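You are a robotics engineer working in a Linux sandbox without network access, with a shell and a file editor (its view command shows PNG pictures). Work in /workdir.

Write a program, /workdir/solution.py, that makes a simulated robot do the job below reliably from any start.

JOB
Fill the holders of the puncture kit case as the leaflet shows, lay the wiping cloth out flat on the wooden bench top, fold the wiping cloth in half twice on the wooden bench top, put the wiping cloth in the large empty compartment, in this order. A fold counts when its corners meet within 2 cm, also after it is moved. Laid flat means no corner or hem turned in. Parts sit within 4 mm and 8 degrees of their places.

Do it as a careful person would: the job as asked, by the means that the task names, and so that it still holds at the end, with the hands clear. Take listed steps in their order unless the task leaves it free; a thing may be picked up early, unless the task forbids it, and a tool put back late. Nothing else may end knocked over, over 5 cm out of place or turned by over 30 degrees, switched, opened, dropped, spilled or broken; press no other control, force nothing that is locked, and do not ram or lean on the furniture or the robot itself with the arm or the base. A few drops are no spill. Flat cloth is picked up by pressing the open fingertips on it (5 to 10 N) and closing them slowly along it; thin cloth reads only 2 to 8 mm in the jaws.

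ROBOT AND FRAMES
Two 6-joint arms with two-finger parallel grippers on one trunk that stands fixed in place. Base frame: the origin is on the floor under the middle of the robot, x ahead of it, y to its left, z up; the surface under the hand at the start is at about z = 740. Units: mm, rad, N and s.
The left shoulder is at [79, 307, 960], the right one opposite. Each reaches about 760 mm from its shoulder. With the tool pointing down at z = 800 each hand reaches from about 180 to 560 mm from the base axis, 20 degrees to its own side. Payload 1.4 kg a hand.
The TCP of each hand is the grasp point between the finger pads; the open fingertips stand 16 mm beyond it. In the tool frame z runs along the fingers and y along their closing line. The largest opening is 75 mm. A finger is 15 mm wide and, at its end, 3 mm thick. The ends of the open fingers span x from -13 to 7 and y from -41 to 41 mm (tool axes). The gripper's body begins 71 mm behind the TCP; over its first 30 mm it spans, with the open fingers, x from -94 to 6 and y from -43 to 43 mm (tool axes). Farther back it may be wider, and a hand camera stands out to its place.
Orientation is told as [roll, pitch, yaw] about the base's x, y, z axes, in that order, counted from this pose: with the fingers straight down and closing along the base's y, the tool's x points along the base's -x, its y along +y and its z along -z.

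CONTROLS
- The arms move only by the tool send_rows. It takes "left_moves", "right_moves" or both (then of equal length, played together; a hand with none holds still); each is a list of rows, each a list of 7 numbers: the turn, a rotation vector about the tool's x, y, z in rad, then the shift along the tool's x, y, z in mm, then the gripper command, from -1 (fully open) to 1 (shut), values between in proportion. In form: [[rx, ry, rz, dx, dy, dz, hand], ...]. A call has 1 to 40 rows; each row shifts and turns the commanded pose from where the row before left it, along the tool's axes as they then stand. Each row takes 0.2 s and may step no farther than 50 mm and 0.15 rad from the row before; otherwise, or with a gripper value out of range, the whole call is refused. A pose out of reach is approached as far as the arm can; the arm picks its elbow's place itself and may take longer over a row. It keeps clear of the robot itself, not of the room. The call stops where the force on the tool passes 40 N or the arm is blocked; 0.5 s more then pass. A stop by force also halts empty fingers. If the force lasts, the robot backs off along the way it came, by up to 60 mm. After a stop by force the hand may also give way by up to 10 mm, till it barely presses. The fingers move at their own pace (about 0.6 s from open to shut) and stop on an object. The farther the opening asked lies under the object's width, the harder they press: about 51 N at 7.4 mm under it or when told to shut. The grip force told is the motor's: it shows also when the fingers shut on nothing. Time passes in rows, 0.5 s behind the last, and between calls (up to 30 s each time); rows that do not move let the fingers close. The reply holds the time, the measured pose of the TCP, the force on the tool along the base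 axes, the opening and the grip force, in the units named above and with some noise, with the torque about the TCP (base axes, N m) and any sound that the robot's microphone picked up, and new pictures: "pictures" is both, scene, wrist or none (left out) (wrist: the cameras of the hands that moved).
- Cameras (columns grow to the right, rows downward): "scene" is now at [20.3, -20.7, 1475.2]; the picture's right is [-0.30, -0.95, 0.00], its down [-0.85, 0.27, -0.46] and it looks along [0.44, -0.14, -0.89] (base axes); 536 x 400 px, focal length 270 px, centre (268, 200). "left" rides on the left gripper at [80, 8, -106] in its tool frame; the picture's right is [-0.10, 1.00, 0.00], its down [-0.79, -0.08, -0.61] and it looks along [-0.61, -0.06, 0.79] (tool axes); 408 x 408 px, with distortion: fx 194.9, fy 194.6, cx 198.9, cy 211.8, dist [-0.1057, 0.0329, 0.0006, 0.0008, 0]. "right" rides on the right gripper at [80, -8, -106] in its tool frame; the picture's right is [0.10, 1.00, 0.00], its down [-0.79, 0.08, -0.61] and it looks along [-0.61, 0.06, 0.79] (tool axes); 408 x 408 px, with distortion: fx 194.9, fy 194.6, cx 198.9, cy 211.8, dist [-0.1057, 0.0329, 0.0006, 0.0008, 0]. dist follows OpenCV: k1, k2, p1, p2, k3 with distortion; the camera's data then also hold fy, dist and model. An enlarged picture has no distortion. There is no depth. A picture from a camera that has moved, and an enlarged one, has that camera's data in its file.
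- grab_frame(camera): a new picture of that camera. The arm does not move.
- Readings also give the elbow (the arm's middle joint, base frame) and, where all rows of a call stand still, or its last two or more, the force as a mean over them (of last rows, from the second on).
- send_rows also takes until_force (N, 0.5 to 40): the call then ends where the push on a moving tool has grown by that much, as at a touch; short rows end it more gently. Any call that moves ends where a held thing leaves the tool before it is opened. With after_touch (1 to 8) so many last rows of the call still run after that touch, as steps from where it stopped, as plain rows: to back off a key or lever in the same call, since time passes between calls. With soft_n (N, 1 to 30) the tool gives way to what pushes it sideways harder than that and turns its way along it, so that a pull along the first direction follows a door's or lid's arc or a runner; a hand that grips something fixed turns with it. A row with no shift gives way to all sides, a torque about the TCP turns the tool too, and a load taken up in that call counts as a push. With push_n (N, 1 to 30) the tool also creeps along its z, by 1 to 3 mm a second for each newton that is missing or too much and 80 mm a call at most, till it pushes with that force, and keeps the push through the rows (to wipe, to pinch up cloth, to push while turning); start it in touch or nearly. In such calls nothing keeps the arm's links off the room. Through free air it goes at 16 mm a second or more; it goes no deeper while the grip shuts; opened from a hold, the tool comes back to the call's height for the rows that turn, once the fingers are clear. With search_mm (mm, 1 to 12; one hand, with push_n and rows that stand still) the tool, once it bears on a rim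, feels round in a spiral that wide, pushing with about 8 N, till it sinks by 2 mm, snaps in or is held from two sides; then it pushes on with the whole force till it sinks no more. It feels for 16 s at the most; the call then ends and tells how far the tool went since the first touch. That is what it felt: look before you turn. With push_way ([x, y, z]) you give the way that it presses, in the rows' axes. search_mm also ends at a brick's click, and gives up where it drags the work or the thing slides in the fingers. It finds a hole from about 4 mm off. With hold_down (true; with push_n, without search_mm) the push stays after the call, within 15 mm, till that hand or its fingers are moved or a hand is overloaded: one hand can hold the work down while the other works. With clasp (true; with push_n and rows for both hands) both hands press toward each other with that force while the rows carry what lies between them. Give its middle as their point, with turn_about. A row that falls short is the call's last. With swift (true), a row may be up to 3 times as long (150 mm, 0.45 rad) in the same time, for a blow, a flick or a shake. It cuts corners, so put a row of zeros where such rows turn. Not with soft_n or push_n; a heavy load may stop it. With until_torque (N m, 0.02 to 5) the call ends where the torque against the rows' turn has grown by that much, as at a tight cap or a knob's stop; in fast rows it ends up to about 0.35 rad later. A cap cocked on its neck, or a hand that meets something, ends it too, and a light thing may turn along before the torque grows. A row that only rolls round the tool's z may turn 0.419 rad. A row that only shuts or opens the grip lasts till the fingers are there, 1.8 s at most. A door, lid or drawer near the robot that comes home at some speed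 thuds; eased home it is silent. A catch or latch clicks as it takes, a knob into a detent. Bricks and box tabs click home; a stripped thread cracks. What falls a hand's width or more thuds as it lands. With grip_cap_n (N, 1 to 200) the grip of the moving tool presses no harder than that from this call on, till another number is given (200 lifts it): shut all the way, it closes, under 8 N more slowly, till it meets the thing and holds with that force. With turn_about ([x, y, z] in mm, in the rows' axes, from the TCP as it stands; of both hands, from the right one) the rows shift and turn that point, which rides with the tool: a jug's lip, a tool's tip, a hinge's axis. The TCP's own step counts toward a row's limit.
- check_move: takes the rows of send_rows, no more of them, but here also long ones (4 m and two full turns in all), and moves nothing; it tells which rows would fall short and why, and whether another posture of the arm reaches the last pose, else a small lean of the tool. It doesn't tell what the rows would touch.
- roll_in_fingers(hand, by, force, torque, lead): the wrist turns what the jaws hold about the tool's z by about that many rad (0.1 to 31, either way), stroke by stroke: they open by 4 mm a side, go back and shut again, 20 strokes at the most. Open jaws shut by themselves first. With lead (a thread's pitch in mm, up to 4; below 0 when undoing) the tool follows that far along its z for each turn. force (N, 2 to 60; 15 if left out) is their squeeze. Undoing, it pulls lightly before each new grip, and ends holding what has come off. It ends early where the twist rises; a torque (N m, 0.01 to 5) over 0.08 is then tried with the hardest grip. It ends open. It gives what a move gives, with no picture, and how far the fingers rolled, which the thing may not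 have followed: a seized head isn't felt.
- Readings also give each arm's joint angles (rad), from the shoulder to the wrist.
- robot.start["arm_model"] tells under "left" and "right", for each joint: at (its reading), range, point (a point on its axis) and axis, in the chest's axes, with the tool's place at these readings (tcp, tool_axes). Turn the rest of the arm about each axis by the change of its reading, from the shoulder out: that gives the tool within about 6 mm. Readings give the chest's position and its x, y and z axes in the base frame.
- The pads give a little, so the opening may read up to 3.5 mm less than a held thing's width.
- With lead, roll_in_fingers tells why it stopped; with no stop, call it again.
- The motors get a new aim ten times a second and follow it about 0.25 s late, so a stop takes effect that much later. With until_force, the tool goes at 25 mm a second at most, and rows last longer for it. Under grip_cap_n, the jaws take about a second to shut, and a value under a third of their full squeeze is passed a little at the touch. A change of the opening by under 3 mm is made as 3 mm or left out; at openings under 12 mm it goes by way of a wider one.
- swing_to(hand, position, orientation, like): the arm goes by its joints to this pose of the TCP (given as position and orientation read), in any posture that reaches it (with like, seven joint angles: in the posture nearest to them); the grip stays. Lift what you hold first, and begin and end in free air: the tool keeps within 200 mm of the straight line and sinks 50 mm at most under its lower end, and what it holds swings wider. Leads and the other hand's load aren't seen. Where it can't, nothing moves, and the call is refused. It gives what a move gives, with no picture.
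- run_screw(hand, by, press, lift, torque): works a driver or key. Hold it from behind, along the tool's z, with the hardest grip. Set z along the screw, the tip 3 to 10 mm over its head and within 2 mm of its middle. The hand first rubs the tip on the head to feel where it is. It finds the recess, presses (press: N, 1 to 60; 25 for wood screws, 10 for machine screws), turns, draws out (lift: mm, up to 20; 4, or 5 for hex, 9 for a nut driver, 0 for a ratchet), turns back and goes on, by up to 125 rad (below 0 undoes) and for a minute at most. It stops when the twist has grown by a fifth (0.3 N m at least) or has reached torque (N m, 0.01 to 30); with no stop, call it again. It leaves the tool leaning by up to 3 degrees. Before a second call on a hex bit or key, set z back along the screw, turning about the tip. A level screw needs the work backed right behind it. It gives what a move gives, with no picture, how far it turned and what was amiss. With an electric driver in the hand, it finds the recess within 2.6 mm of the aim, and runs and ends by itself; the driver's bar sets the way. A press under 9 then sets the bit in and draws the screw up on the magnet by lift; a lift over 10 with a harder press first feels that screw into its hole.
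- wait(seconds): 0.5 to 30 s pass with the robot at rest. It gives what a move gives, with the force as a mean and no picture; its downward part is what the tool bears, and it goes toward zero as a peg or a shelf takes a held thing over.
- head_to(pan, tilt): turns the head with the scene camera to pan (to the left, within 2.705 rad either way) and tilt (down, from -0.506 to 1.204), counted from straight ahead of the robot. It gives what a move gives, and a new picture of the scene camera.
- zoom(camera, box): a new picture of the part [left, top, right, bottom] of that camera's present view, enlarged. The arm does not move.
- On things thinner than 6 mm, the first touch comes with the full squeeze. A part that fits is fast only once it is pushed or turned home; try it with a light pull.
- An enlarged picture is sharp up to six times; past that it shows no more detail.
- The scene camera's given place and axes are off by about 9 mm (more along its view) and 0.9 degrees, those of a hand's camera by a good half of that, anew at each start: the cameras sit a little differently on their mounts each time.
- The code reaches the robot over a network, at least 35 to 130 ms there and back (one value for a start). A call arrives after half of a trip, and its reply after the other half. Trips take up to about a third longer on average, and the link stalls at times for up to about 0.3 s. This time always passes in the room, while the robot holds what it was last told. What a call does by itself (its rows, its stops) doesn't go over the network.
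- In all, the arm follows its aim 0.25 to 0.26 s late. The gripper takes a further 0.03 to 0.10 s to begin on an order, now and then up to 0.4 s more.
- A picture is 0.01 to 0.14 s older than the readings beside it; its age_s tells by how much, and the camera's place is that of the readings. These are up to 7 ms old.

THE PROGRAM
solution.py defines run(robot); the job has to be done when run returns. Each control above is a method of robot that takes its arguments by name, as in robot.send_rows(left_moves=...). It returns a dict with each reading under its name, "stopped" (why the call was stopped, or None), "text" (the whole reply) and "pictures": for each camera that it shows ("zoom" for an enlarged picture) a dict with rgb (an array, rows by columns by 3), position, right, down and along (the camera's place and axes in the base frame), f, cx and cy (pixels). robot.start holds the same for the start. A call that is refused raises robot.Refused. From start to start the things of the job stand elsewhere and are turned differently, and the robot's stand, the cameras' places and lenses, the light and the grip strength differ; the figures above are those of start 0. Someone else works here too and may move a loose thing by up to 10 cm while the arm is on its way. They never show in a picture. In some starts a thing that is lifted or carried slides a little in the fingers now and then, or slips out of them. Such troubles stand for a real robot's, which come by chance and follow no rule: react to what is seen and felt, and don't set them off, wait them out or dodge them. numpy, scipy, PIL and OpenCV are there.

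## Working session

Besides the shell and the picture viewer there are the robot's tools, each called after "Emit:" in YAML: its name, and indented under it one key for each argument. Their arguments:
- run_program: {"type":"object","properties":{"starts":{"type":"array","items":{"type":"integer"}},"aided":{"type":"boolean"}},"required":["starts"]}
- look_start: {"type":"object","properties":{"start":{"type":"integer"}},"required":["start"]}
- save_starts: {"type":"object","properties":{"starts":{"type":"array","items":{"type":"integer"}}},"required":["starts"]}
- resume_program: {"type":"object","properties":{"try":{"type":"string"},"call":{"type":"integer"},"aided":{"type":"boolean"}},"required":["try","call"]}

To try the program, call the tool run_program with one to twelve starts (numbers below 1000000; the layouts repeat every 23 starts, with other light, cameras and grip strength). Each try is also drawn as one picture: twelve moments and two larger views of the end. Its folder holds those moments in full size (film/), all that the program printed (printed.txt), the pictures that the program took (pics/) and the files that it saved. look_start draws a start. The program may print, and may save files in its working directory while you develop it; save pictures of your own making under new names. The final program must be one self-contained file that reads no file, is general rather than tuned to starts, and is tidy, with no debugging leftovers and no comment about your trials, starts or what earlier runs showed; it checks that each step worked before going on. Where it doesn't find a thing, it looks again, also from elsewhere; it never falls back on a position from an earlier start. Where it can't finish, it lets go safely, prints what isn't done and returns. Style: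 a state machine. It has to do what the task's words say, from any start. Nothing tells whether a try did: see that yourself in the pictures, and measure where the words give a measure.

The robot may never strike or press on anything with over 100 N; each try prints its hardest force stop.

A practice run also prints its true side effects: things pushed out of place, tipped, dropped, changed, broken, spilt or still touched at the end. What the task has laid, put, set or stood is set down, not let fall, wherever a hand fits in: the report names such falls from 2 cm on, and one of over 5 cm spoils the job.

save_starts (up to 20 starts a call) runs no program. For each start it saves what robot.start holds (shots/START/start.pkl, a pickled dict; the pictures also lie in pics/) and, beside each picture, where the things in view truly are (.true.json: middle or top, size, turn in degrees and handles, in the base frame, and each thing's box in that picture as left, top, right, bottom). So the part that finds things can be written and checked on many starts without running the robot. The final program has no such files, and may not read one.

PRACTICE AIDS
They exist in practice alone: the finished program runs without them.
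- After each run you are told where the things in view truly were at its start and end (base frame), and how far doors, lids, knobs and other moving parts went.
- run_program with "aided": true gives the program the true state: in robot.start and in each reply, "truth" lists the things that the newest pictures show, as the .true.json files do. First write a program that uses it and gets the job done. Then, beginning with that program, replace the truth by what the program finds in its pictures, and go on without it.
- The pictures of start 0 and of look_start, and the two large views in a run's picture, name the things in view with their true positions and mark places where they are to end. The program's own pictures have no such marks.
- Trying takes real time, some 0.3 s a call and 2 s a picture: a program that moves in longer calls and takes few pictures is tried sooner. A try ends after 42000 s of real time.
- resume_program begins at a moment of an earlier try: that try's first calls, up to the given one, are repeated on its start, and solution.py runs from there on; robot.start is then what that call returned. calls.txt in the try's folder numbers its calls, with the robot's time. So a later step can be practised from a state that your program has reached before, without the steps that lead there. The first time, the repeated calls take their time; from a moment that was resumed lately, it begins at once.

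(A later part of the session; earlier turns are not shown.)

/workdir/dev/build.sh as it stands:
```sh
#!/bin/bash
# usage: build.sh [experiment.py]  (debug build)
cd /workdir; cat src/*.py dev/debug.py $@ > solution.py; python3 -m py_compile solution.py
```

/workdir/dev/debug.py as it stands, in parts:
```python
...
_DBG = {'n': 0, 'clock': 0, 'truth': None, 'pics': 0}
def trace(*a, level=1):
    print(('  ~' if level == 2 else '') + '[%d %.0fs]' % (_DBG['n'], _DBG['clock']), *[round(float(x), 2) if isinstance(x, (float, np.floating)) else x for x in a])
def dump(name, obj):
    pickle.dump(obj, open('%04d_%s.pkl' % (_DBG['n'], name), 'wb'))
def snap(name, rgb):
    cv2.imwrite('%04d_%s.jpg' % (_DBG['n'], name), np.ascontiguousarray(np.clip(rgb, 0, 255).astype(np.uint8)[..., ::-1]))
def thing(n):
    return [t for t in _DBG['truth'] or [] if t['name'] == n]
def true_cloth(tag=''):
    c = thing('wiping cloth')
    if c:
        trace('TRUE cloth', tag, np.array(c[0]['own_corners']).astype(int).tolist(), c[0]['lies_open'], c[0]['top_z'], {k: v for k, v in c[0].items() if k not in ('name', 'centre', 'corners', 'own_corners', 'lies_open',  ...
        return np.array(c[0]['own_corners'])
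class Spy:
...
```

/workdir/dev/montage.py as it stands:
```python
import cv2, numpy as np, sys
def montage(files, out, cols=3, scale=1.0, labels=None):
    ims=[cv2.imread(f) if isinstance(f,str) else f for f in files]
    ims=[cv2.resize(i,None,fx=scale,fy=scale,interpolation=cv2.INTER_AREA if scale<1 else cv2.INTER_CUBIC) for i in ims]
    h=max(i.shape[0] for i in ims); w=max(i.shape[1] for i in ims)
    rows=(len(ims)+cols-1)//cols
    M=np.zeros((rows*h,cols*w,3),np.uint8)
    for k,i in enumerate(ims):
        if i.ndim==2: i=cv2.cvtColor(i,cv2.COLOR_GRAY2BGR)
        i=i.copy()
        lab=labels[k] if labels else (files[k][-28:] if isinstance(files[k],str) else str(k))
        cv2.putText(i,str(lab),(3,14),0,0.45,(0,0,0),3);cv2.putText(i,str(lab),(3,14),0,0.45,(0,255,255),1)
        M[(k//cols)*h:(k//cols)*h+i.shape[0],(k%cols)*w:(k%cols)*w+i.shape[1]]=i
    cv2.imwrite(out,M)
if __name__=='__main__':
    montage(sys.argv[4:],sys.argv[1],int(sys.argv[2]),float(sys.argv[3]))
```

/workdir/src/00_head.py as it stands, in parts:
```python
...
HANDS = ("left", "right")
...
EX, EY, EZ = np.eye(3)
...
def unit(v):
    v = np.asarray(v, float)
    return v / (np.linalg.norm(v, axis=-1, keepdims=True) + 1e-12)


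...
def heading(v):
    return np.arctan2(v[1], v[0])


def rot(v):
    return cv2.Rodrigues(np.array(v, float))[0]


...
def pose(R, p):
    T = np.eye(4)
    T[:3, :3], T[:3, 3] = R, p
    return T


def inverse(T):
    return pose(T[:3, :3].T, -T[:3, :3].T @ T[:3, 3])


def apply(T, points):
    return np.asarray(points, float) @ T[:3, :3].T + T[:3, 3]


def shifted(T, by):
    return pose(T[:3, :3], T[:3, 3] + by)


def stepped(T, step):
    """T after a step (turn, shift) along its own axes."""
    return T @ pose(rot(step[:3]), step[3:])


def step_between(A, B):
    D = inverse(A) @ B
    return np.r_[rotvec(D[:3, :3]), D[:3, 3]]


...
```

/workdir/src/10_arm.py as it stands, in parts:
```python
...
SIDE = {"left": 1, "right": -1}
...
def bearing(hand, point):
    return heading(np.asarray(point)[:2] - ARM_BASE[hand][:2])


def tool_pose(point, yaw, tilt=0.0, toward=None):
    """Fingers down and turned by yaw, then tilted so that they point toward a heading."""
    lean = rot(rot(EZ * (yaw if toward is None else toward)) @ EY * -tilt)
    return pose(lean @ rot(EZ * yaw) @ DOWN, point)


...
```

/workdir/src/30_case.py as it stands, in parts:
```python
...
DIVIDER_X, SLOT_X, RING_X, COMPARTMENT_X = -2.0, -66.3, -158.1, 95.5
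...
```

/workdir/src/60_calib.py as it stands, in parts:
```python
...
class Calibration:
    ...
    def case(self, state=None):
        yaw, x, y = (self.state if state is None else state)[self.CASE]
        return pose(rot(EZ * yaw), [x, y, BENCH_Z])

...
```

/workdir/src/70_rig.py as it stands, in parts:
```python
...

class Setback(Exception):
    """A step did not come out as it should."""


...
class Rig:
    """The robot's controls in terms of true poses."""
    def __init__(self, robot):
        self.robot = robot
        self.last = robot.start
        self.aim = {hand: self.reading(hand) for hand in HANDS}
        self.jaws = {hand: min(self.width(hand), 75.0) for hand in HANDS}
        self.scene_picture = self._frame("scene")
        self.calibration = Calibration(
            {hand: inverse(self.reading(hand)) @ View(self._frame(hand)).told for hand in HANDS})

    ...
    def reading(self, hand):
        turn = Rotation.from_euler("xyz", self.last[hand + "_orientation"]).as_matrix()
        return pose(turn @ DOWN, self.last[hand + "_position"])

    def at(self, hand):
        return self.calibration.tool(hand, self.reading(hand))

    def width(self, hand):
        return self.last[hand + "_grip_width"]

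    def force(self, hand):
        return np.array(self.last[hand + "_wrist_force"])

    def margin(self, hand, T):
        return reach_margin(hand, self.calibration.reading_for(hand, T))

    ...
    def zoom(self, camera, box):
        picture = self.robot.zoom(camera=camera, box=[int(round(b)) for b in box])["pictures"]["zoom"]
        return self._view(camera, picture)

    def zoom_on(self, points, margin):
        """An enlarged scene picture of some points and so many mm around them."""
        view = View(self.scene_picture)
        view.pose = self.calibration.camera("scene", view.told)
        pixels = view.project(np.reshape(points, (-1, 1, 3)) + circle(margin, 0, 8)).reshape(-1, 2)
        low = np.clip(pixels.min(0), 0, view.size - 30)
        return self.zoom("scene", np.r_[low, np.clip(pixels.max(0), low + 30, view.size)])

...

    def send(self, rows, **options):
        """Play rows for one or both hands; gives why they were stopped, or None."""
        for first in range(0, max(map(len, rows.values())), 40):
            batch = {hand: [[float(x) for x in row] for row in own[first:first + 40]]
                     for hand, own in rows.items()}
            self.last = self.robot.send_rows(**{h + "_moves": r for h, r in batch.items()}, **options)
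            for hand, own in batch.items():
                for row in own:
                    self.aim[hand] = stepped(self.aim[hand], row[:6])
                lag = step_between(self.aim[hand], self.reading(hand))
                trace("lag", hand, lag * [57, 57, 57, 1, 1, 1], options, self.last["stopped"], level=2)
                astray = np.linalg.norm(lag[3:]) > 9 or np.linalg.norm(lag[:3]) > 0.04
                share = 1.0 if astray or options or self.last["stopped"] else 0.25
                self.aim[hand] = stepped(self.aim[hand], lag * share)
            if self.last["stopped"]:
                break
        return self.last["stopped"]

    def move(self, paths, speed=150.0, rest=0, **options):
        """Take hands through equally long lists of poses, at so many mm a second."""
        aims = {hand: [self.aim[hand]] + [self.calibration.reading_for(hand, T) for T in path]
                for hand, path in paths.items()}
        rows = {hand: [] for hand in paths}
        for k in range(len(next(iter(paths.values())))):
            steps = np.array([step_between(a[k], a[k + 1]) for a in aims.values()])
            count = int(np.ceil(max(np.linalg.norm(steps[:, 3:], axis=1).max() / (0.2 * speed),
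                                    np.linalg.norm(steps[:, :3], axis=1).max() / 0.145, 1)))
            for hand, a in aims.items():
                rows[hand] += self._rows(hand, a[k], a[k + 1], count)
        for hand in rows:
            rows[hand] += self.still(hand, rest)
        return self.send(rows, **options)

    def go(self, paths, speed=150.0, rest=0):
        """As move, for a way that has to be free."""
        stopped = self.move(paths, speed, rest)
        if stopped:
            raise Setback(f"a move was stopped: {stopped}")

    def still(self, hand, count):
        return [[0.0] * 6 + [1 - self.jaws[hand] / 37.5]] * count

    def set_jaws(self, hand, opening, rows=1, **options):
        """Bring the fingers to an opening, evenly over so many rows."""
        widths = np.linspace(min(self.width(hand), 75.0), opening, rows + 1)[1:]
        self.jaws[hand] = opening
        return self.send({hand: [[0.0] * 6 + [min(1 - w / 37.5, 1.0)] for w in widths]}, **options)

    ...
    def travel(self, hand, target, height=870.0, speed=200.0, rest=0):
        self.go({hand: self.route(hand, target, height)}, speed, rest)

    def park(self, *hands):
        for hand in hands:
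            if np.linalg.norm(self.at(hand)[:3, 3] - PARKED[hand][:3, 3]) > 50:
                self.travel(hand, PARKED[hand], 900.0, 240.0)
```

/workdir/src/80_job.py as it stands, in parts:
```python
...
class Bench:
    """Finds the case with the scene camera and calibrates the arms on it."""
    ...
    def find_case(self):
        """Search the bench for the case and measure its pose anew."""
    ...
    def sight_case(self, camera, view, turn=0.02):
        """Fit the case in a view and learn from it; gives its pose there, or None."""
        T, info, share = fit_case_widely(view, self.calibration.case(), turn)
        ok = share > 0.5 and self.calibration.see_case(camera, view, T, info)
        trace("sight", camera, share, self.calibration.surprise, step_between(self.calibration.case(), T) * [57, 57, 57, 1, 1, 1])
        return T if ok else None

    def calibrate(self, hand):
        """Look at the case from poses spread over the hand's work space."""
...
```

View /workdir/tmp/m.png

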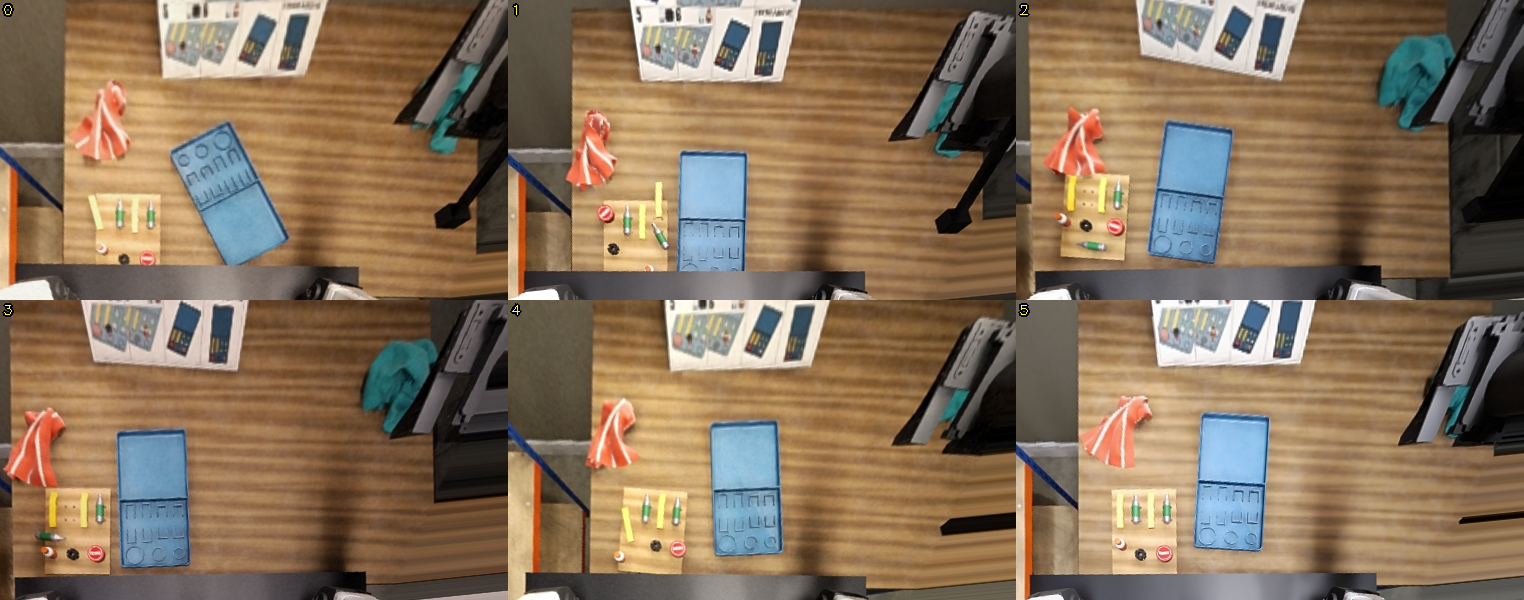

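```bash
cd /workdir && cat > dev/x.py <<'E'
# experiment helpers (aided)
class X:
    def __init__(s,robot,state=None):
        s.robot=Spy(robot);s.rig=Rig(s.robot);s.b=Bench(s.rig);s.cal=s.rig.calibration
        if state:
            s.cal.__dict__.update(state['cal']);s.off=state['off'];s.yc=state['yc'];s.rig.jaws=state['jaws'];_DBG['n']+=state['n']
    def save(s,tag):
        dump(tag,dict(cal=s.cal.__dict__,off=s.off,yc=s.yc,jaws=s.rig.jaws,n=_DBG['n'],clock=_DBG['clock'],pos=s.rig.last['left_position']))
    def setup(s):
        rig,b,cal=s.rig,s.b,s.cal
        rig.park(*HANDS);b.find_case()
        b.sight_case('scene',rig.zoom_on(apply(cal.case(),[-90,0,0]),110))
        for h in HANDS: b.calibrate(h);rig.park(h)
        C=cal.case();t=thing('puncture kit case')[0]
        s.off=C@inverse(pose(rot(EZ*np.radians(t['yaw']+90)),[*t['centre'][:2],740]))
        bd=thing('puncture parts board')[0]['centre']
        s.yc=min(0,bd[1]-110-165)
        h='right';p=apply(C,[DIVIDER_X,0,26]);yaw=heading(C[:3,1]*np.sign(C[1,1]))
        T=tool_pose(p,yaw,0.1)
        for tl in np.arange(0.1,0.8,0.05):
            T=tool_pose(p,yaw,tl,bearing(h,p))
            if rig.margin(h,shifted(T,EZ*30))>0.03: break
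        rig.jaws[h]=25;rig.travel(h,shifted(T,EZ*30));rig.go({h:[T]},60);rig.set_jaws(h,0)
        rig.go({h:[shifted(T,EY*(s.yc-380-C[1,3]))]},80);rig.set_jaws(h,25);rig.park(h)
        b.find_case()
    def look(s,tag,c=None,r=260):
        v=s.rig.zoom_on(np.array([400,s.yc,740]) if c is None else c,r);snap(tag,v.rgb)
        k=true_cloth(tag);return None if k is None else apply(s.off,k)
    def lean(s,h,p,yaw,least=0.1,up=40):
        for tl in np.arange(least,0.9,0.05):
            T=tool_pose(p,yaw,tl)
            if min(s.rig.margin(h,T),s.rig.margin(h,shifted(T,EZ*up)))>0.04: break
        return shifted(T,p-apply(T,[1.5,0,16])+EZ*5.5*abs(np.sin(tl)))
    def pinch(s,h,p,yaw,opening=36,least=0.1,push=7):
        rig=s.rig;T=s.lean(h,np.array([p[0],p[1],741.]),yaw,least)
        rig.jaws[h]=opening;rig.travel(h,shifted(T,EZ*40),840);rig.go({h:[shifted(T,EZ*6)]},80)
        rows=rig.still(h,5)+[[0.]*6+[1-w/37.5] for w in np.linspace(opening,0,9)[1:]]
        rig.jaws[h]=0;st=rig.send({h:rows},push_n=push,push_way=[float(x) for x in -T[2,:3]])
        trace('pinch',h,st,rig.width(h),rig.at(h)[:3,3]-T[:3,3],rig.force(h))
        rig.go({h:[shifted(T,EZ*15)]},60);snap('hand',rig.zoom(h,[100,130,300,330]).rgb);trace(' lifted',rig.width(h))
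        return T
E
cat > dev/e2.py <<'E'
def run(robot):
    x=X(robot);x.setup();rig=x.rig
    k=x.look('heap',apply(x.off,thing('wiping cloth')[0]['centre']),180);x.save('s0')
    c=apply(x.off,thing('wiping cloth')[0]['centre'])
    p=k[2]+unit((c-k[2])*[1,1,0])*18
    h='left';T=x.pinch(h,p,bearing(h,p))
    e=np.array([p[0]-70,x.yc-120,770]);m=(p+e)/2;m[2]=785
    rig.go({h:[x.lean(h,m,bearing(h,m)),x.lean(h,e,bearing(h,e))]},100)
    x.look('dragged');e[2]=746
    rig.go({h:[x.lean(h,e,bearing(h,e))]},60);rig.set_jaws(h,40);rig.park(h)
    k=x.look('released');x.save('s1')
    along=unit((k[3]-k[2])*[1,1,0]);inw=np.cross(along,EZ)
    x.pinch('left',k[3]-along*12+inw*14,bearing('left',k[3]))
    x.pinch('right',k[2]+along*12+inw*14,bearing('right',k[2]))
    def both(xx,z,half):
        return {h:x.lean(h,np.array([xx,x.yc+SIDE[h]*half,z]),-SIDE[h]*0.4+x.yc/600,0.3,0) for h in HANDS}
    def go(pts,speed):
        P=[both(*q) for q in pts];trace('go',rig.move({h:[q[h] for q in P] for h in HANDS},speed),rig.width('left'),rig.width('right'),rig.force('left'),rig.force('right'))
    go([(450,900,105),(350,1030,112)],120);x.look('hang',r=400)
    go([(230,1030,112)],100);x.robot.wait(seconds=1);x.look('hang',r=400)
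    go([(230,970,112),(300,860,112),(420,775,112),(490,750,112),(500,745,112)],100);x.look('laid')
    for h in HANDS: rig.set_jaws(h,40)
    rig.park(*HANDS);x.look('flat');x.save('s2')
E
dev/build.sh dev/x.py dev/e2.py
```

```text
(no output)
```

Emit:
run_program:
  starts: [1,4,7]
  aided: true

```text
start 1: the program ran to its end; ended at 132 s after 82 calls; force stops 0; side effects: none; picture: runs/009_start1/film.png
truly, at the start (base frame, mm): puncture kit case middle [389.0, -122.0, 751.0], turned 118.0 degrees; tyre lever middle [337.0, 268.0, 755.0], turned -74.0 degrees; tyre lever middle [330.0, 153.0, 755.0], turned -90.0 degrees; gas cartridge middle [330.0, 197.0, 760.0], turned -90.0 degrees; gas cartridge middle [330.0, 107.0, 760.0], turned -90.0 degrees; patch tin middle [200.0, 114.0, 760.0], turned -90.0 degrees; spoke key middle [200.0, 184.0, 757.0], turned -90.0 degrees; glue bottle middle [225.0, 242.0, 775.0], turned -52.0 degrees; wiping cloth middle [610.0, 237.0, 761.0], its own corners [[646.0, 266.0, 741.0], [678.0, 196.0, 741.0], [530.0, 184.0, 741.0], [574.0, 355.0, 741.0]], 32% lying open; wooden bench top top [540.0, -250.0, 740.0], turned -90.0 degrees; large empty compartment top [304.0, -167.0, 744.0], turned 118.0 degrees; puncture parts board middle [270.0, 175.0, 746.0], turned -90.0 degrees
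truly, at the end (base frame, mm): puncture kit case middle [444.0, -224.0, 751.0], turned 93.0 degrees; tyre lever middle [337.0, 268.0, 755.0], turned -74.0 degrees; tyre lever middle [330.0, 153.0, 755.0], turned -90.0 degrees; gas cartridge middle [330.0, 197.0, 760.0], turned -90.0 degrees; gas cartridge middle [330.0, 107.0, 760.0], turned -90.0 degrees; patch tin middle [200.0, 114.0, 760.0], turned -90.0 degrees; spoke key middle [200.0, 184.0, 757.0], turned -90.0 degrees; glue bottle middle [225.0, 242.0, 775.0], turned -52.0 degrees; wiping cloth middle [418.0, -107.0, 750.0], its own corners [[275.0, 12.0, 741.0], [313.0, -235.0, 754.0], [495.0, -227.0, 758.0], [478.0, 21.0, 759.0]], 77% lying open; wooden bench top top [540.0, -250.0, 740.0], turned -90.0 degrees; large empty compartment top [348.0, -229.0, 744.0], turned 93.0 degrees; puncture parts board middle [270.0, 175.0, 746.0], turned -90.0 degrees
] TRUE cloth released [[592, -1, 741], [635, -71, 741], [455, -245, 753], [381, -56, 741]] 0.52 783.0 
  ~[61 87s] lag left [-0.19  0.03 -0.3   0.78 -2.13 -1.21] {} None
  ~[62 88s] lag left [ 0.1  -0.26 -0.31 -0.01 -1.31 -2.75] {} None
  ~[63 97s] lag left [-0.84 -1.11  0.14 -3.43  0.98  9.21] {'push_n': 7, 'push_way': [0.09983341664682817, -1.4598743834411415e-17, 0.9950041652780258]} None
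[63 97s] pinch left None 2.5 [ 3.59 -2.52 -2.16] [-2.1  3.1  8.1]
  ~[64 98s] lag left [-0.02 -1.01  0.08 -2.12  0.55 15.92] {} None
[65 98s]  lifted 2.5
  ~[66 102s] lag right [ 1.91  0.52  0.25  3.6  -7.19  0.9 ] {} None
  ~[67 103s] lag right [ 1.22  0.34  0.21  1.46 -6.65  1.3 ] {} None
  ~[68 106s] lag right [ 1.08  0.86 -0.33  4.14 -4.45  0.71] {'push_n': 7, 'push_way': [0.09983341664682814, -8.559840549235373e-19, 0.9950041652780258]} stopped in row 8 (right hand): the held thing left the tool; the commanded pose is now the measured one
[68 106s] pinch right stopped in row 8 (right hand): the held thing left the tool; the commanded pose is now the measured one 21.0 [-3.05 -6.98  4.64] [0.8 0.8 0.7]
  ~[69 107s] lag right [ 0.56  0.4  -1.22  2.16 -0.37  8.66] {} None
[70 107s]  lifted 4.6
  ~[71 110s] lag left [ 0.28  0.27  0.06 -0.21 -3.37  3.58] {} None
  ~[71 110s] lag right [-0.53 -1.11  0.27 -0.46  3.17  1.4 ] {} None
[71 110s] go None 2.5 2.1 [-2.8  3.9 -2.8] [-0.5  0.2 -0.3]
[72 110s] TRUE cloth hang [[403, -96, 867], [525, -239, 918], [341, -217, 1022], [328, 15, 1035]] 0.53 1054.0 
  ~[73 112s] lag left [ 0.32 -0.2   0.21 -1.88 -1.46  0.59] {} None
  ~[73 112s] lag right [-0.01 -0.84  0.42 -1.82  1.67  1.74] {} None
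[73 112s] go None 2.5 2.1 [ 1.2 -2.7  2.5] [-0.2  0.7 -2.4]
[75 114s] TRUE cloth hang [[246, 9, 785], [268, -236, 822], [221, -217, 1022], [208, 15, 1036]] 0.16 1052.0 
  ~[76 119s] lag left [ 0.51 -0.87 -0.14 -3.17 -1.36 -3.42] {} None
  ~[76 119s] lag right [-0.46 -1.93  0.46 -7.53  4.09 -8.53] {} None
[76 119s] go None 2.5 2.1 [-3.8  1.3  0.1] [-4.3 -0.1  3.3]
[77 119s] TRUE cloth laid [[274, 12, 741], [312, -235, 754], [493, -217, 757], [481, 19, 760]] 0.77 780.0 
  ~[78 120s] lag left [ 0.31 -0.37 -0.   -2.18 -0.87 -2.94] {} None
  ~[79 126s] lag right [ 0.34  0.11 -0.22 -0.7  -1.26 -0.08] {} None
  ~[80 129s] lag left [-0.75 -0.45  0.08 -4.4  -1.7  -4.25] {} None
  ~[81 132s] lag right [ 1.    1.55 -0.99 -3.83  1.83  6.98] {} None
[82 132s] TRUE cloth flat [[275, 12, 741], [313, -235, 754], [495, -227, 758], [478, 21, 759]] 0.77 772.0

start 4: the program ran to its end; ended at 141 s after 82 calls; force stops 0; side effects: none; picture: runs/009_start4/film.png
truly, at the start (base frame, mm): puncture kit case middle [402.0, 99.0, 751.0], turned -89.0 degrees; tyre lever middle [377.0, 389.0, 755.0], turned -91.0 degrees; tyre lever middle [375.0, 299.0, 755.0], turned -91.0 degrees; gas cartridge middle [295.0, 396.0, 760.0], turned 173.0 degrees; gas cartridge middle [374.0, 252.0, 760.0], turned -91.0 degrees; patch tin middle [244.0, 263.0, 760.0], turned -91.0 degrees; spoke key middle [245.0, 333.0, 757.0], turned -91.0 degrees; glue bottle middle [247.0, 392.0, 775.0], turned -91.0 degrees; wiping cloth middle [573.0, 433.0, 753.0], its own corners [[617.0, 457.0, 744.0], [635.0, 392.0, 741.0], [452.0, 383.0, 741.0], [500.0, 545.0, 722.0]], 32% lying open; wooden bench top top [590.0, -100.0, 740.0], turned -90.0 degrees; large empty compartment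 top [498.0, 101.0, 744.0], turned -89.0 degrees; puncture parts board middle [315.0, 322.0, 746.0], turned -91.0 degrees
truly, at the end (base frame, mm): puncture kit case middle [408.0, -321.0, 751.0], turned -89.0 degrees; tyre lever middle [377.0, 389.0, 755.0], turned -91.0 degrees; tyre lever middle [375.0, 299.0, 755.0], turned -91.0 degrees; gas cartridge middle [295.0, 396.0, 760.0], turned 173.0 degrees; gas cartridge middle [374.0, 252.0, 760.0], turned -91.0 degrees; patch tin middle [244.0, 263.0, 760.0], turned -91.0 degrees; spoke key middle [245.0, 333.0, 757.0], turned -91.0 degrees; glue bottle middle [247.0, 392.0, 775.0], turned -91.0 degrees; wiping cloth middle [377.0, -106.0, 753.0], its own corners [[413.0, -81.0, 741.0], [302.0, -139.0, 764.0], [514.0, -120.0, 768.0], [375.0, -72.0, 741.0]], 30% lying open; wooden bench top top [590.0, -100.0, 740.0], turned -90.0 degrees; large empty compartment top [504.0, -320.0, 744.0], turned -89.0 degrees; puncture parts board middle [315.0, 322.0, 746.0], turned -91.0 degrees
g left [ 0.15 -0.34  0.51 -2.38 -1.46 -1.71] {} None
  ~[58 91s] lag left [ 0.18 -0.26  0.22 -1.86 -0.59 -1.47] {} None
  ~[59 95s] lag left [-0.13 -0.25  0.46 -4.86 -0.02  5.05] {} None
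[60 95s] TRUE cloth released [[574, 107, 741], [539, 43, 742], [380, -151, 758], [372, 118, 741]] 0.56 774.0 
  ~[61 98s] lag left [-0.13 -0.27  0.1  -1.91  1.95  1.59] {} None
  ~[62 99s] lag left [-0.12 -0.28  0.38 -1.14  0.91 -0.03] {} None
  ~[63 104s] lag left [ 0.92 -0.44  0.06 -2.17 -3.11  7.  ] {'push_n': 7, 'push_way': [0.09983341664682814, -7.716875154112477e-18, 0.9950041652780258]} None
[63 104s] pinch left None 0.0 [ 1.   -3.95 -0.74] [-0.6 -1.   9.1]
  ~[64 105s] lag left [ 0.09 -0.1   0.1   0.54  0.21 14.55] {} None
[65 105s]  lifted 0.0
  ~[66 108s] lag right [ 0.52  0.55 -0.21  4.76 -2.07  3.02] {} None
  ~[67 110s] lag right [ 0.52  0.48 -0.26  3.11 -0.82  1.47] {} None
  ~[68 118s] lag right [-1.02  0.13 -0.08  1.03  4.62  9.29] {'push_n': 7, 'push_way': [0.09983341664682814, -2.224960000687162e-18, 0.9950041652780258]} None
[68 118s] pinch right None 2.6 [-2.31  3.82 -3.73] [-1.1  0.   9.4]
  ~[69 119s] lag right [-0.04  0.48 -0.15  3.88  0.88 16.87] {} None
[70 119s]  lifted 2.3
  ~[71 123s] lag left [-0.66  0.97  0.25  1.66 -1.36  6.9 ] {} None
  ~[71 123s] lag right [ 1.11  0.56 -0.43  2.23 -0.5   3.91] {} None
[71 123s] go None 0.0 2.3 [-3.6  3.3 -4.3] [ 0.8 -0.7 -1.4]
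[72 123s] TRUE cloth hang [[440, -127, 741], [303, -96, 813], [336, -119, 1036], [403, -41, 779]] 0.14 1039.0 
  ~[73 125s] lag left [-0.35  0.48  0.36 -0.88 -1.55  1.59] {} None
  ~[73 125s] lag right [ 0.77  0.02 -0.29 -0.03  2.99  0.9 ] {} None
[73 125s] go None 0.0 2.3 [ 2.1 -2.4  0.7] [0.8 0.4 0.9]
[75 127s] TRUE cloth hang [[315, -87, 741], [201, -121, 810], [215, -114, 1038], [264, -62, 774]] 0.12 1041.0 
  ~[76 132s] lag left [-1.13  0.24  0.13  2.25  2.29 -1.21] {} None
  ~[76 132s] lag right [ 0.85 -0.11  0.05  0.62 -2.29 -3.2 ] {} None
[76 132s] go None 0.0 2.3 [-4.5  1.4  1.2] [0.9 1.3 0.1]
[77 132s] TRUE cloth laid [[414, -81, 742], [300, -143, 765], [490, -121, 761], [373, -73, 741]] 0.29 787.0 
  ~[78 133s] lag left [-0.85  0.24  0.1   1.2   2.   -1.07] {} None
  ~[79 135s] lag right [ 0.64 -0.08  0.04  0.23 -1.48 -2.42] {} None
  ~[80 138s] lag left [-0.28 -0.53  0.22 -1.56 -1.7  -0.05] {} None
  ~[81 141s] lag right [ 0.25 -0.38 -0.29  0.31  1.19 -0.53] {} None
[82 141s] TRUE cloth flat [[413, -81, 741], [302, -139, 764], [514, -120, 768], [375, -72, 741]] 0.3 786.0

start 7: the program ran to its end; ended at 135 s after 82 calls; force stops 0; side effects: none; picture: runs/009_start7/film.png
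truly, at the start (base frame, mm): puncture kit case middle [450.0, -86.0, 751.0], turned -94.0 degrees; tyre lever middle [369.0, 239.0, 755.0], turned -90.0 degrees; tyre lever middle [370.0, 149.0, 755.0], turned -90.0 degrees; gas cartridge middle [370.0, 193.0, 760.0], turned -90.0 degrees; gas cartridge middle [370.0, 103.0, 760.0], turned -90.0 degrees; patch tin middle [240.0, 110.0, 760.0], turned -90.0 degrees; spoke key middle [240.0, 180.0, 757.0], turned -90.0 degrees; glue bottle middle [265.0, 233.0, 775.0], turned 167.0 degrees; wiping cloth middle [622.0, 235.0, 752.0], its own corners [[654.0, 244.0, 743.0], [671.0, 186.0, 741.0], [503.0, 199.0, 743.0], [598.0, 364.0, 742.0]], 33% lying open; wooden bench top top [590.0, -250.0, 740.0], turned -90.0 degrees; large empty compartment top [546.0, -92.0, 744.0], turned -94.0 degrees; puncture parts board middle [310.0, 171.0, 746.0], turned -90.0 degrees
truly, at the end (base frame, mm): puncture kit case middle [436.0, -430.0, 751.0], turned -96.0 degrees; tyre lever middle [369.0, 239.0, 755.0], turned -90.0 degrees; tyre lever middle [370.0, 149.0, 755.0], turned -90.0 degrees; gas cartridge middle [370.0, 193.0, 760.0], turned -90.0 degrees; gas cartridge middle [370.0, 103.0, 760.0], turned -90.0 degrees; patch tin middle [240.0, 110.0, 760.0], turned -90.0 degrees; spoke key middle [240.0, 180.0, 757.0], turned -90.0 degrees; glue bottle middle [265.0, 233.0, 775.0], turned 167.0 degrees; wiping cloth middle [428.0, -177.0, 744.0], its own corners [[288.0, -51.0, 741.0], [322.0, -309.0, 751.0], [459.0, -286.0, 748.0], [524.0, -47.0, 750.0]], 77% lying open; wooden bench top top [590.0, -250.0, 740.0], turned -90.0 degrees; large empty compartment top [532.0, -439.0, 744.0], turned -96.0 degrees;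 puncture parts board middle [310.0, 171.0, 746.0], turned -90.0 degrees
.15  0.25 -0.86  0.05 -0.33 -0.85] {} None
  ~[58 80s] lag left [ 0.22  0.19 -0.65 -0.09 -0.25 -0.79] {} None
  ~[59 85s] lag left [ 0.03 -0.15  0.15 -3.68  2.07  1.15] {} None
[60 85s] TRUE cloth released [[619, -30, 741], [593, -92, 741], [445, -235, 779], [390, -27, 742]] 0.51 788.0 
  ~[61 89s] lag left [ 0.28 -0.3   0.1  -1.87 -2.78 -0.81] {} None
  ~[62 90s] lag left [ 0.28 -0.24  0.1  -2.54 -3.38 -2.98] {} None
  ~[63 99s] lag left [-0.61 -1.26  0.47 -4.35 -0.09  9.85] {'push_n': 7, 'push_way': [0.09983341664682814, 4.2226546306755205e-18, 0.9950041652780258]} None
[63 99s] pinch left None 1.8 [ 3.27 -4.47 -2.59] [ 0.2 -0.4  8.1]
  ~[64 100s] lag left [ 0.23 -0.3   0.21 -0.4  -3.32 16.12] {} None
[65 100s]  lifted 1.8
  ~[66 104s] lag right [ 0.25 -0.09  0.23  2.81 -3.04  0.01] {} None
  ~[67 105s] lag right [ 0.23 -0.09  0.06  0.34 -1.2  -1.14] {} None
  ~[68 113s] lag right [-0.35 -0.47 -0.02 -0.93  0.76  8.28] {'push_n': 7, 'push_way': [0.09983341664682815, -7.932120228290026e-19, 0.9950041652780257]} None
[68 113s] pinch right None 2.2 [ 1.6   0.82 -1.87] [-2.1 -0.6  8.9]
  ~[69 114s] lag right [-0.3  -0.26 -0.11  0.51  0.85 15.45] {} None
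[70 114s]  lifted 2.2
  ~[71 118s] lag left [ 2.15  0.88 -0.22 -7.44 -6.53 14.29] {} None
  ~[71 118s] lag right [-1.39  0.39  0.16 -3.3  10.63  5.96] {} None
[71 118s] go None 1.8 2.2 [-1.2  0.9 -2.2] [-0.9  0.6 -2.7]
[72 118s] TRUE cloth hang [[340, -44, 775], [373, -247, 820], [331, -217, 985], [338, 0, 1026]] 0.14 1040.0 
  ~[73 120s] lag left [ 1.83 -1.57 -0.62 -7.68 -8.99 -1.78] {} None
  ~[73 120s] lag right [-2.04 -0.89  0.66 -4.7   5.67 -1.84] {} None
[73 120s] go None 1.8 2.2 [ 1.3 -4.7  0.5] [1.2 2.1 1.7]
[75 121s] TRUE cloth hang [[227, -38, 787], [263, -246, 827], [211, -221, 991], [213, -2, 1039]] 0.14 1048.0 
  ~[76 127s] lag left [  2.36  -4.24   1.22  -1.49  -2.63 -10.73] {} None
  ~[76 127s] lag right [-3.35 -1.78 -0.81 -0.42  2.49 -3.86] {} None
[76 127s] go None 1.7 2.2 [-4.4 -4.3 -1.1] [-2.5  6.8  1.1]
[77 127s] TRUE cloth laid [[260, -52, 741], [335, -299, 751], [462, -237, 747], [485, 7, 767]] 0.76 771.0 
  ~[78 128s] lag left [-6.12  5.94 -1.38 26.41 39.06 -2.95] {} None
  ~[79 128s] lag right [  7.03   1.58   0.75   7.29 -35.96  -4.28] {} None
  ~[80 132s] lag left [-0.72 -0.09  0.87 -7.14 -3.37 -4.04] {} None
  ~[81 135s] lag right [ 0.66  1.92 -1.42 -1.01 -0.07  2.54] {} None
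[82 135s] TRUE cloth flat [[288, -51, 741], [322, -309, 751], [459, -286, 748], [524, -47, 750]] 0.77 756.0
```

```bash
cd /workdir && cat > dev/m.sh <<'E'
#!/bin/bash
# m.sh cols scale files...
cd /workdir; python3 dev/montage.py tmp/m.png "$@"
E
chmod +x dev/m.sh; dev/m.sh 6 0.55 $(for s in 1 4 7; do ls runs/009_start$s/*.jpg | grep -v heap | grep -v 0072 | grep -v dragg; done)
```

```text
(no output)
```

View /workdir/tmp/m.png

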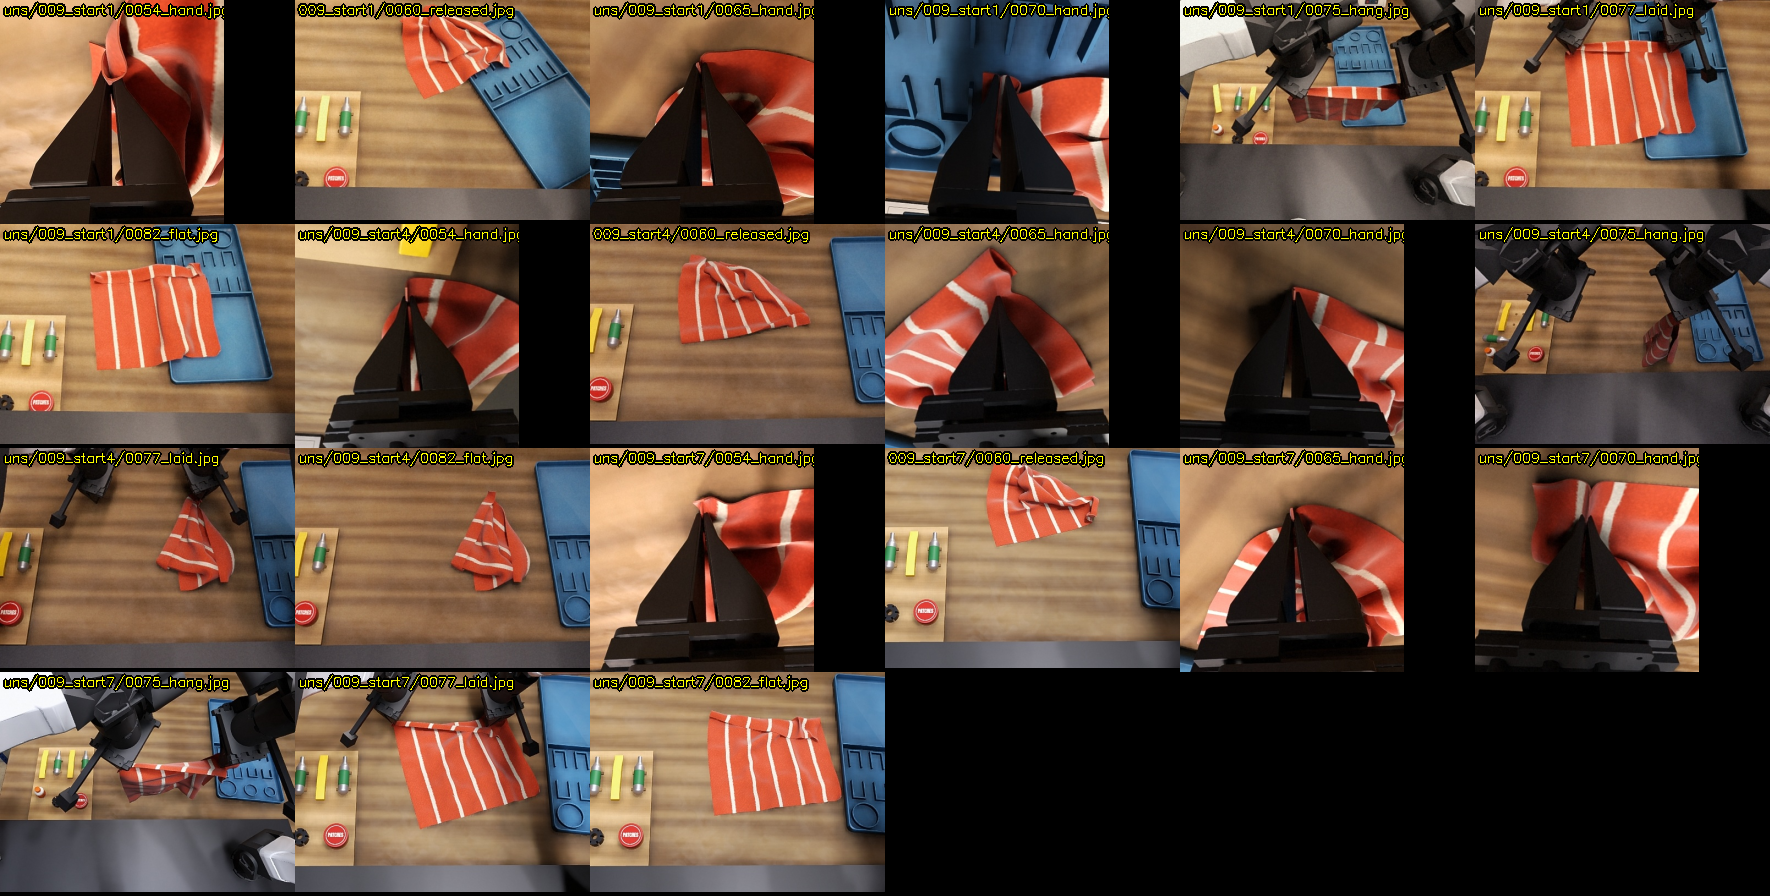

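```bash
cd /workdir && dev/m.sh 3 1.1 runs/009_start7/0082_flat.jpg runs/009_start1/0082_flat.jpg runs/009_start4/0060_released.jpg runs/009_start7/0075_hang.jpg runs/009_start7/0060_released.jpg runs/009_start7/0056*.jpg
```

```text
(no output)
```

View /workdir/tmp/m.png

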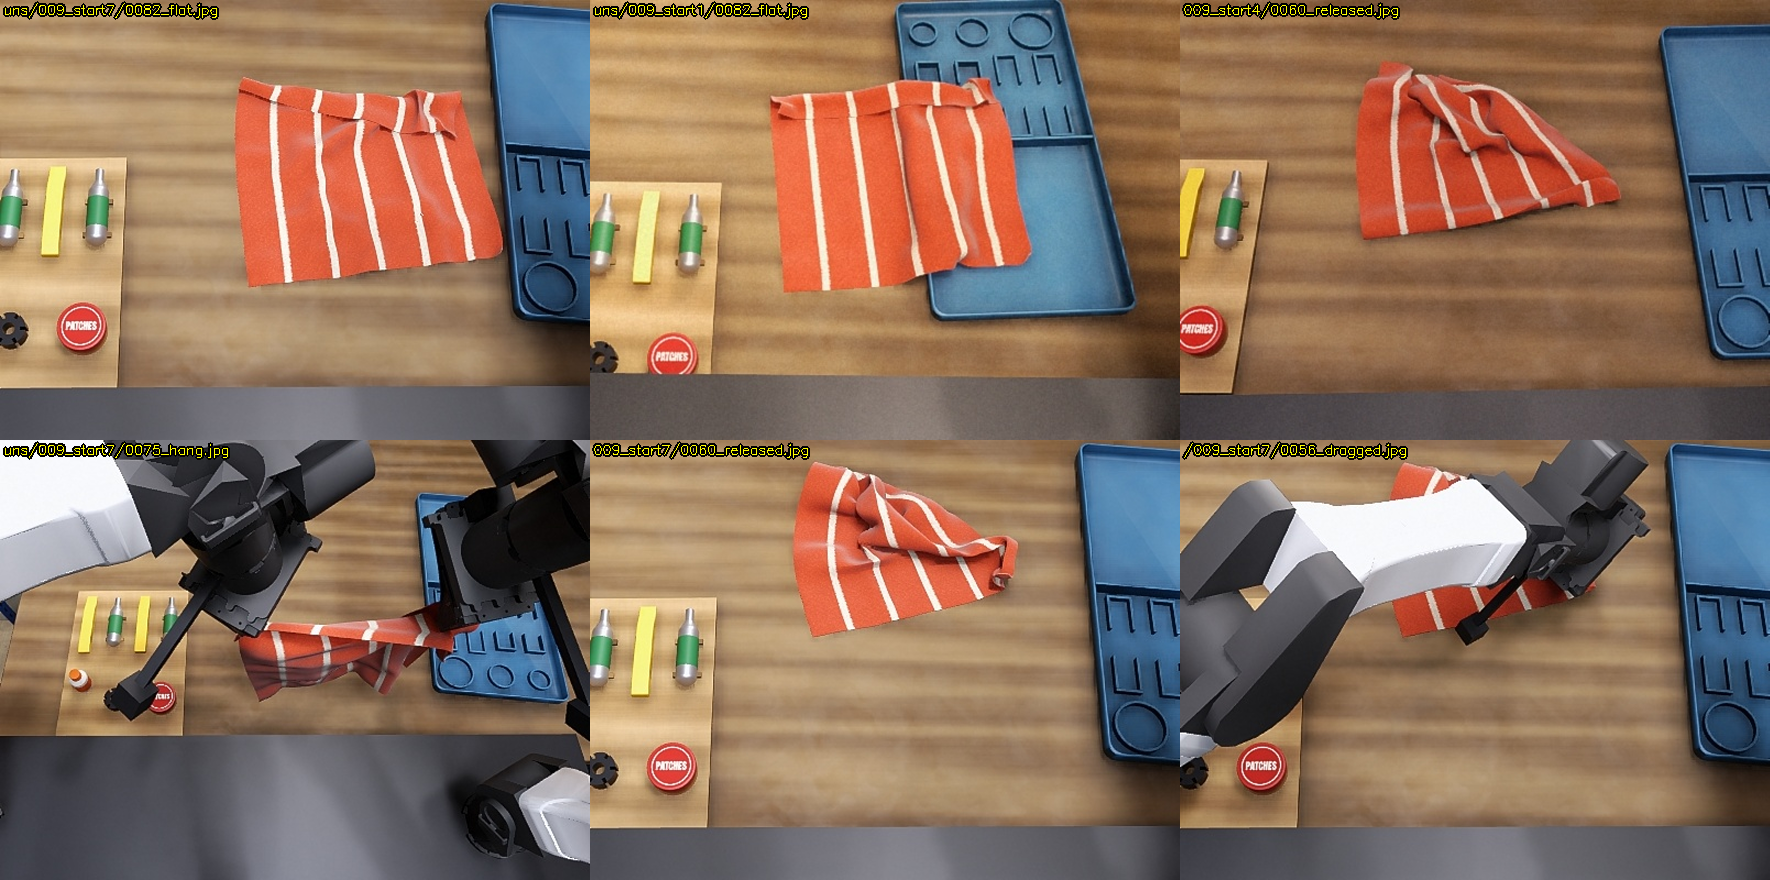

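```bash
cd /workdir && python3 - <<'E'
import re
s=open('src/70_rig.py').read()
old=s[s.index("    def send(self, rows, **options):"):s.index("    def move(self, paths")]
new='''    def send(self, rows, loaded=False, **options):
        """Play rows for one or both hands; gives why they were stopped, or None.

        The commanded poses are kept track of, and set right by the readings unless a load
        holds the hands off them.
        """
        for first in range(0, max(map(len, rows.values())), 40):
            batch = {hand: [[float(x) for x in row] for row in own[first:first + 40]]
                     for hand, own in rows.items()}
            self.last = self.robot.send_rows(**{h + "_moves": r for h, r in batch.items()}, **options)
            stopped = self.last["stopped"]
            for hand, own in batch.items():
                for row in own:
                    self.aim[hand] = stepped(self.aim[hand], row[:6])
                lag = step_between(self.aim[hand], self.reading(hand))
                trace("lag", hand, lag * [57, 57, 57, 1, 1, 1], self.force(hand), list(options), stopped, level=2)
                self.astray[hand] = np.linalg.norm(lag[3:]) > 7 or np.linalg.norm(lag[:3]) > 0.04
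                if stopped or "push_n" in options:
                    self.aim[hand] = self.reading(hand)
                    if not stopped:
                        way = np.array(options["push_way"]) * GIVE * options["push_n"]
                        self.aim[hand] = stepped(self.aim[hand], np.r_[0, 0, 0, way])
                elif not loaded:
                    self.aim[hand] = stepped(self.aim[hand], lag * (1.0 if self.astray[hand] else 0.25))
            if stopped:
                break
        return stopped

'''
s=s.replace(old,new)
s=s.replace("        self.jaws = {hand: min","        self.astray = dict.fromkeys(HANDS, False)\n        self.jaws = {hand: min",1)
s=s.replace('''    def go(self, paths, speed=150.0, rest=0):
        """As move, for a way that has to be free."""
        stopped = self.move(paths, speed, rest)
''','''    def go(self, paths, speed=150.0, rest=0, loaded=False):
        """As move, for a way that has to be free."""
        stopped = self.move(paths, speed, rest, loaded=loaded)
        if not stopped and not loaded and any(self.astray[hand] for hand in paths):
            stopped = self.move({hand: path[-1:] for hand, path in paths.items()}, speed, rest)
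''')
s=s.replace('class Setback(Exception):','GIVE = 2.0  # mm that a hand yields to a newton\n\n\nclass Setback(Exception):')
open('src/70_rig.py','w').write(s)
E
cat > dev/embed.py <<'E'
import sys,pickle,base64
S=[pickle.load(open(f,'rb')) for f in sys.argv[1:]]
print("import base64\n_STATES=pickle.loads(base64.b64decode(%r))"%base64.b64encode(pickle.dumps(S)))
print("def saved(robot):\n    if robot.start['clock']<1: return None\n    return min(_STATES,key=lambda s:abs(s['clock']-robot.start['clock']))")
E
cat > dev/x.py <<'E'
# experiment helpers (aided)
class X:
    def __init__(s,robot,state=None):
        s.robot=Spy(robot)
        if state: s.robot.start=s.robot.wait(seconds=0.5)
        s.rig=Rig(s.robot);s.b=Bench(s.rig);s.cal=s.rig.calibration
        if state:
            s.cal.__dict__.update(state['cal']);s.off=state['off'];s.yc=state['yc'];s.rig.jaws=state['jaws'];_DBG['n']+=state['n']
    def save(s,tag):
        dump(tag,dict(cal=s.cal.__dict__,off=s.off,yc=s.yc,jaws=s.rig.jaws,n=_DBG['n'],clock=_DBG['clock'],pos=s.rig.last['left_position']))
    def setup(s):
        rig,b,cal=s.rig,s.b,s.cal
        rig.park(*HANDS);b.find_case()
        b.sight_case('scene',rig.zoom_on(apply(cal.case(),[-90,0,0]),110))
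        for h in HANDS: b.calibrate(h);rig.park(h)
        C=cal.case();t=thing('puncture kit case')[0]
        s.off=C@inverse(pose(rot(EZ*np.radians(t['yaw']+90)),[*t['centre'][:2],740]))
        bd=thing('puncture parts board')[0]['centre']
        s.yc=min(0,bd[1]-110-180)
        h='right';sg=np.sign(C[1,1]);p=apply(C,[-22,-98*sg,27]);yaw=heading(C[:3,0]*sg)
        for tl in np.arange(0.0,0.8,0.05):
            T=tool_pose(p,yaw,tl)
            if rig.margin(h,shifted(T,EZ*30))>0.03: break
        rig.jaws[h]=14;rig.travel(h,shifted(T,EZ*30));rig.go({h:[T]},60);rig.set_jaws(h,0);trace('wall',rig.width(h))
        d=EY*(s.yc-380-C[1,3]-abs(C[1,0])*150)
        rig.go({h:[shifted(T,d)]},80,loaded=True);trace('wall',rig.width(h),rig.force(h));rig.set_jaws(h,14);rig.park(h)
        b.find_case();trace('slid',d,cal.case()[:3,3]-C[:3,3],np.degrees(heading(cal.case()[:3,0])-heading(C[:3,0])))
    def look(s,tag,c=None,r=240):
        v=s.rig.zoom_on(np.array([400,s.yc,740]) if c is None else c,r);snap(tag,v.rgb)
        dump('v',(v.rgb.astype(np.uint8),v.pose,v.focal,v.centre,thing('wiping cloth'),s.off))
        k=true_cloth(tag);return None if k is None else apply(s.off,k)
    def lean(s,h,p,yaw,least=0.0,up=40):
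        for tl in np.arange(least,1.1,0.05):
            T=tool_pose(p,yaw,tl)
            if min(s.rig.margin(h,T),s.rig.margin(h,shifted(T,EZ*up)))>0.04: break
        return shifted(T,p-apply(T,[1.5,0,16])+EZ*5.5*abs(np.sin(tl)))
    def pinch(s,h,p,yaw,opening=36,least=0.0,push=7,lift=15,pic=True):
        rig=s.rig;T=s.lean(h,np.array([p[0],p[1],741.]),yaw,least)
        rig.jaws[h]=opening;rig.travel(h,shifted(T,EZ*40),800);rig.go({h:[shifted(T,EZ*6)]},80)
        rows=rig.still(h,5)+[[0.]*6+[1-w/37.5] for w in np.linspace(opening,0,9)[1:]]
        rig.jaws[h]=0;st=rig.send({h:rows},push_n=push,push_way=[float(x) for x in -T[2,:3]])
        trace('pinch',h,st,rig.width(h),rig.at(h)[:3,3]-T[:3,3],rig.force(h))
        rig.go({h:[shifted(T,EZ*lift)]},60);trace(' lifted',rig.width(h))
        if pic: snap('hand',rig.zoom(h,[130,150,270,290]).rgb)
        return T
def run(robot):
    try: main(robot)
    finally: print(' '*2500)
E
cat > dev/e2.py <<'E'
def main(robot):
    x=X(robot);x.setup();rig=x.rig
    k=x.look('heap',apply(x.off,thing('wiping cloth')[0]['centre']),180);x.save('s0')
    c=apply(x.off,thing('wiping cloth')[0]['centre'])
    p=k[2]+unit((c-k[2])*[1,1,0])*20
    h='left';T=x.pinch(h,p,bearing(h,p),pic=False)
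    e=np.array([p[0]-110,x.yc-130,770]);m=(p+e)/2;m[2]=785
    rig.go({h:[x.lean(h,m,bearing(h,m)),x.lean(h,e,bearing(h,e))]},100)
    e[2]=744;T=x.lean(h,e,bearing(h,e))
    rig.go({h:[T]},60);rig.set_jaws(h,20);rig.go({h:[shifted(T,[0,-15,30])]},60);rig.park(h)
    k=x.look('released');x.save('s1')
    along=unit((k[3]-k[2])*[1,1,0]);inw=np.cross(along,EZ)
    x.pinch('left',k[3]-along*20+inw*12,heading(inw))
    x.pinch('right',k[2]+along*20+inw*12,heading(inw))
    def both(xx,z,half):
        return {h:x.lean(h,np.array([xx,x.yc+SIDE[h]*half,z]),0.5*bearing(h,[xx,x.yc+SIDE[h]*half])*(xx>350),0.0,0) for h in HANDS}
    def go(pts,speed):
        P=[both(*q) for q in pts];trace('go',rig.move({h:[q[h] for q in P] for h in HANDS},speed,loaded=True),rig.width('left'),rig.width('right'),rig.force('left'),rig.force('right'))
    w=122
    go([(400,850,110),(400,1030,w),(540,1030,w)],120);x.robot.wait(seconds=1);x.look('hang',np.array([540,x.yc,900]),250)
    go([(540,985,w),(480,870,w),(400,800,w),(300,760,w),(260,745,w)],100);x.look('laid')
    for h in HANDS: rig.set_jaws(h,36)
    rig.park(*HANDS);x.look('flat');x.save('s2')
E
dev/build.sh dev/x.py dev/e2.py
```

```text
(no output)
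```

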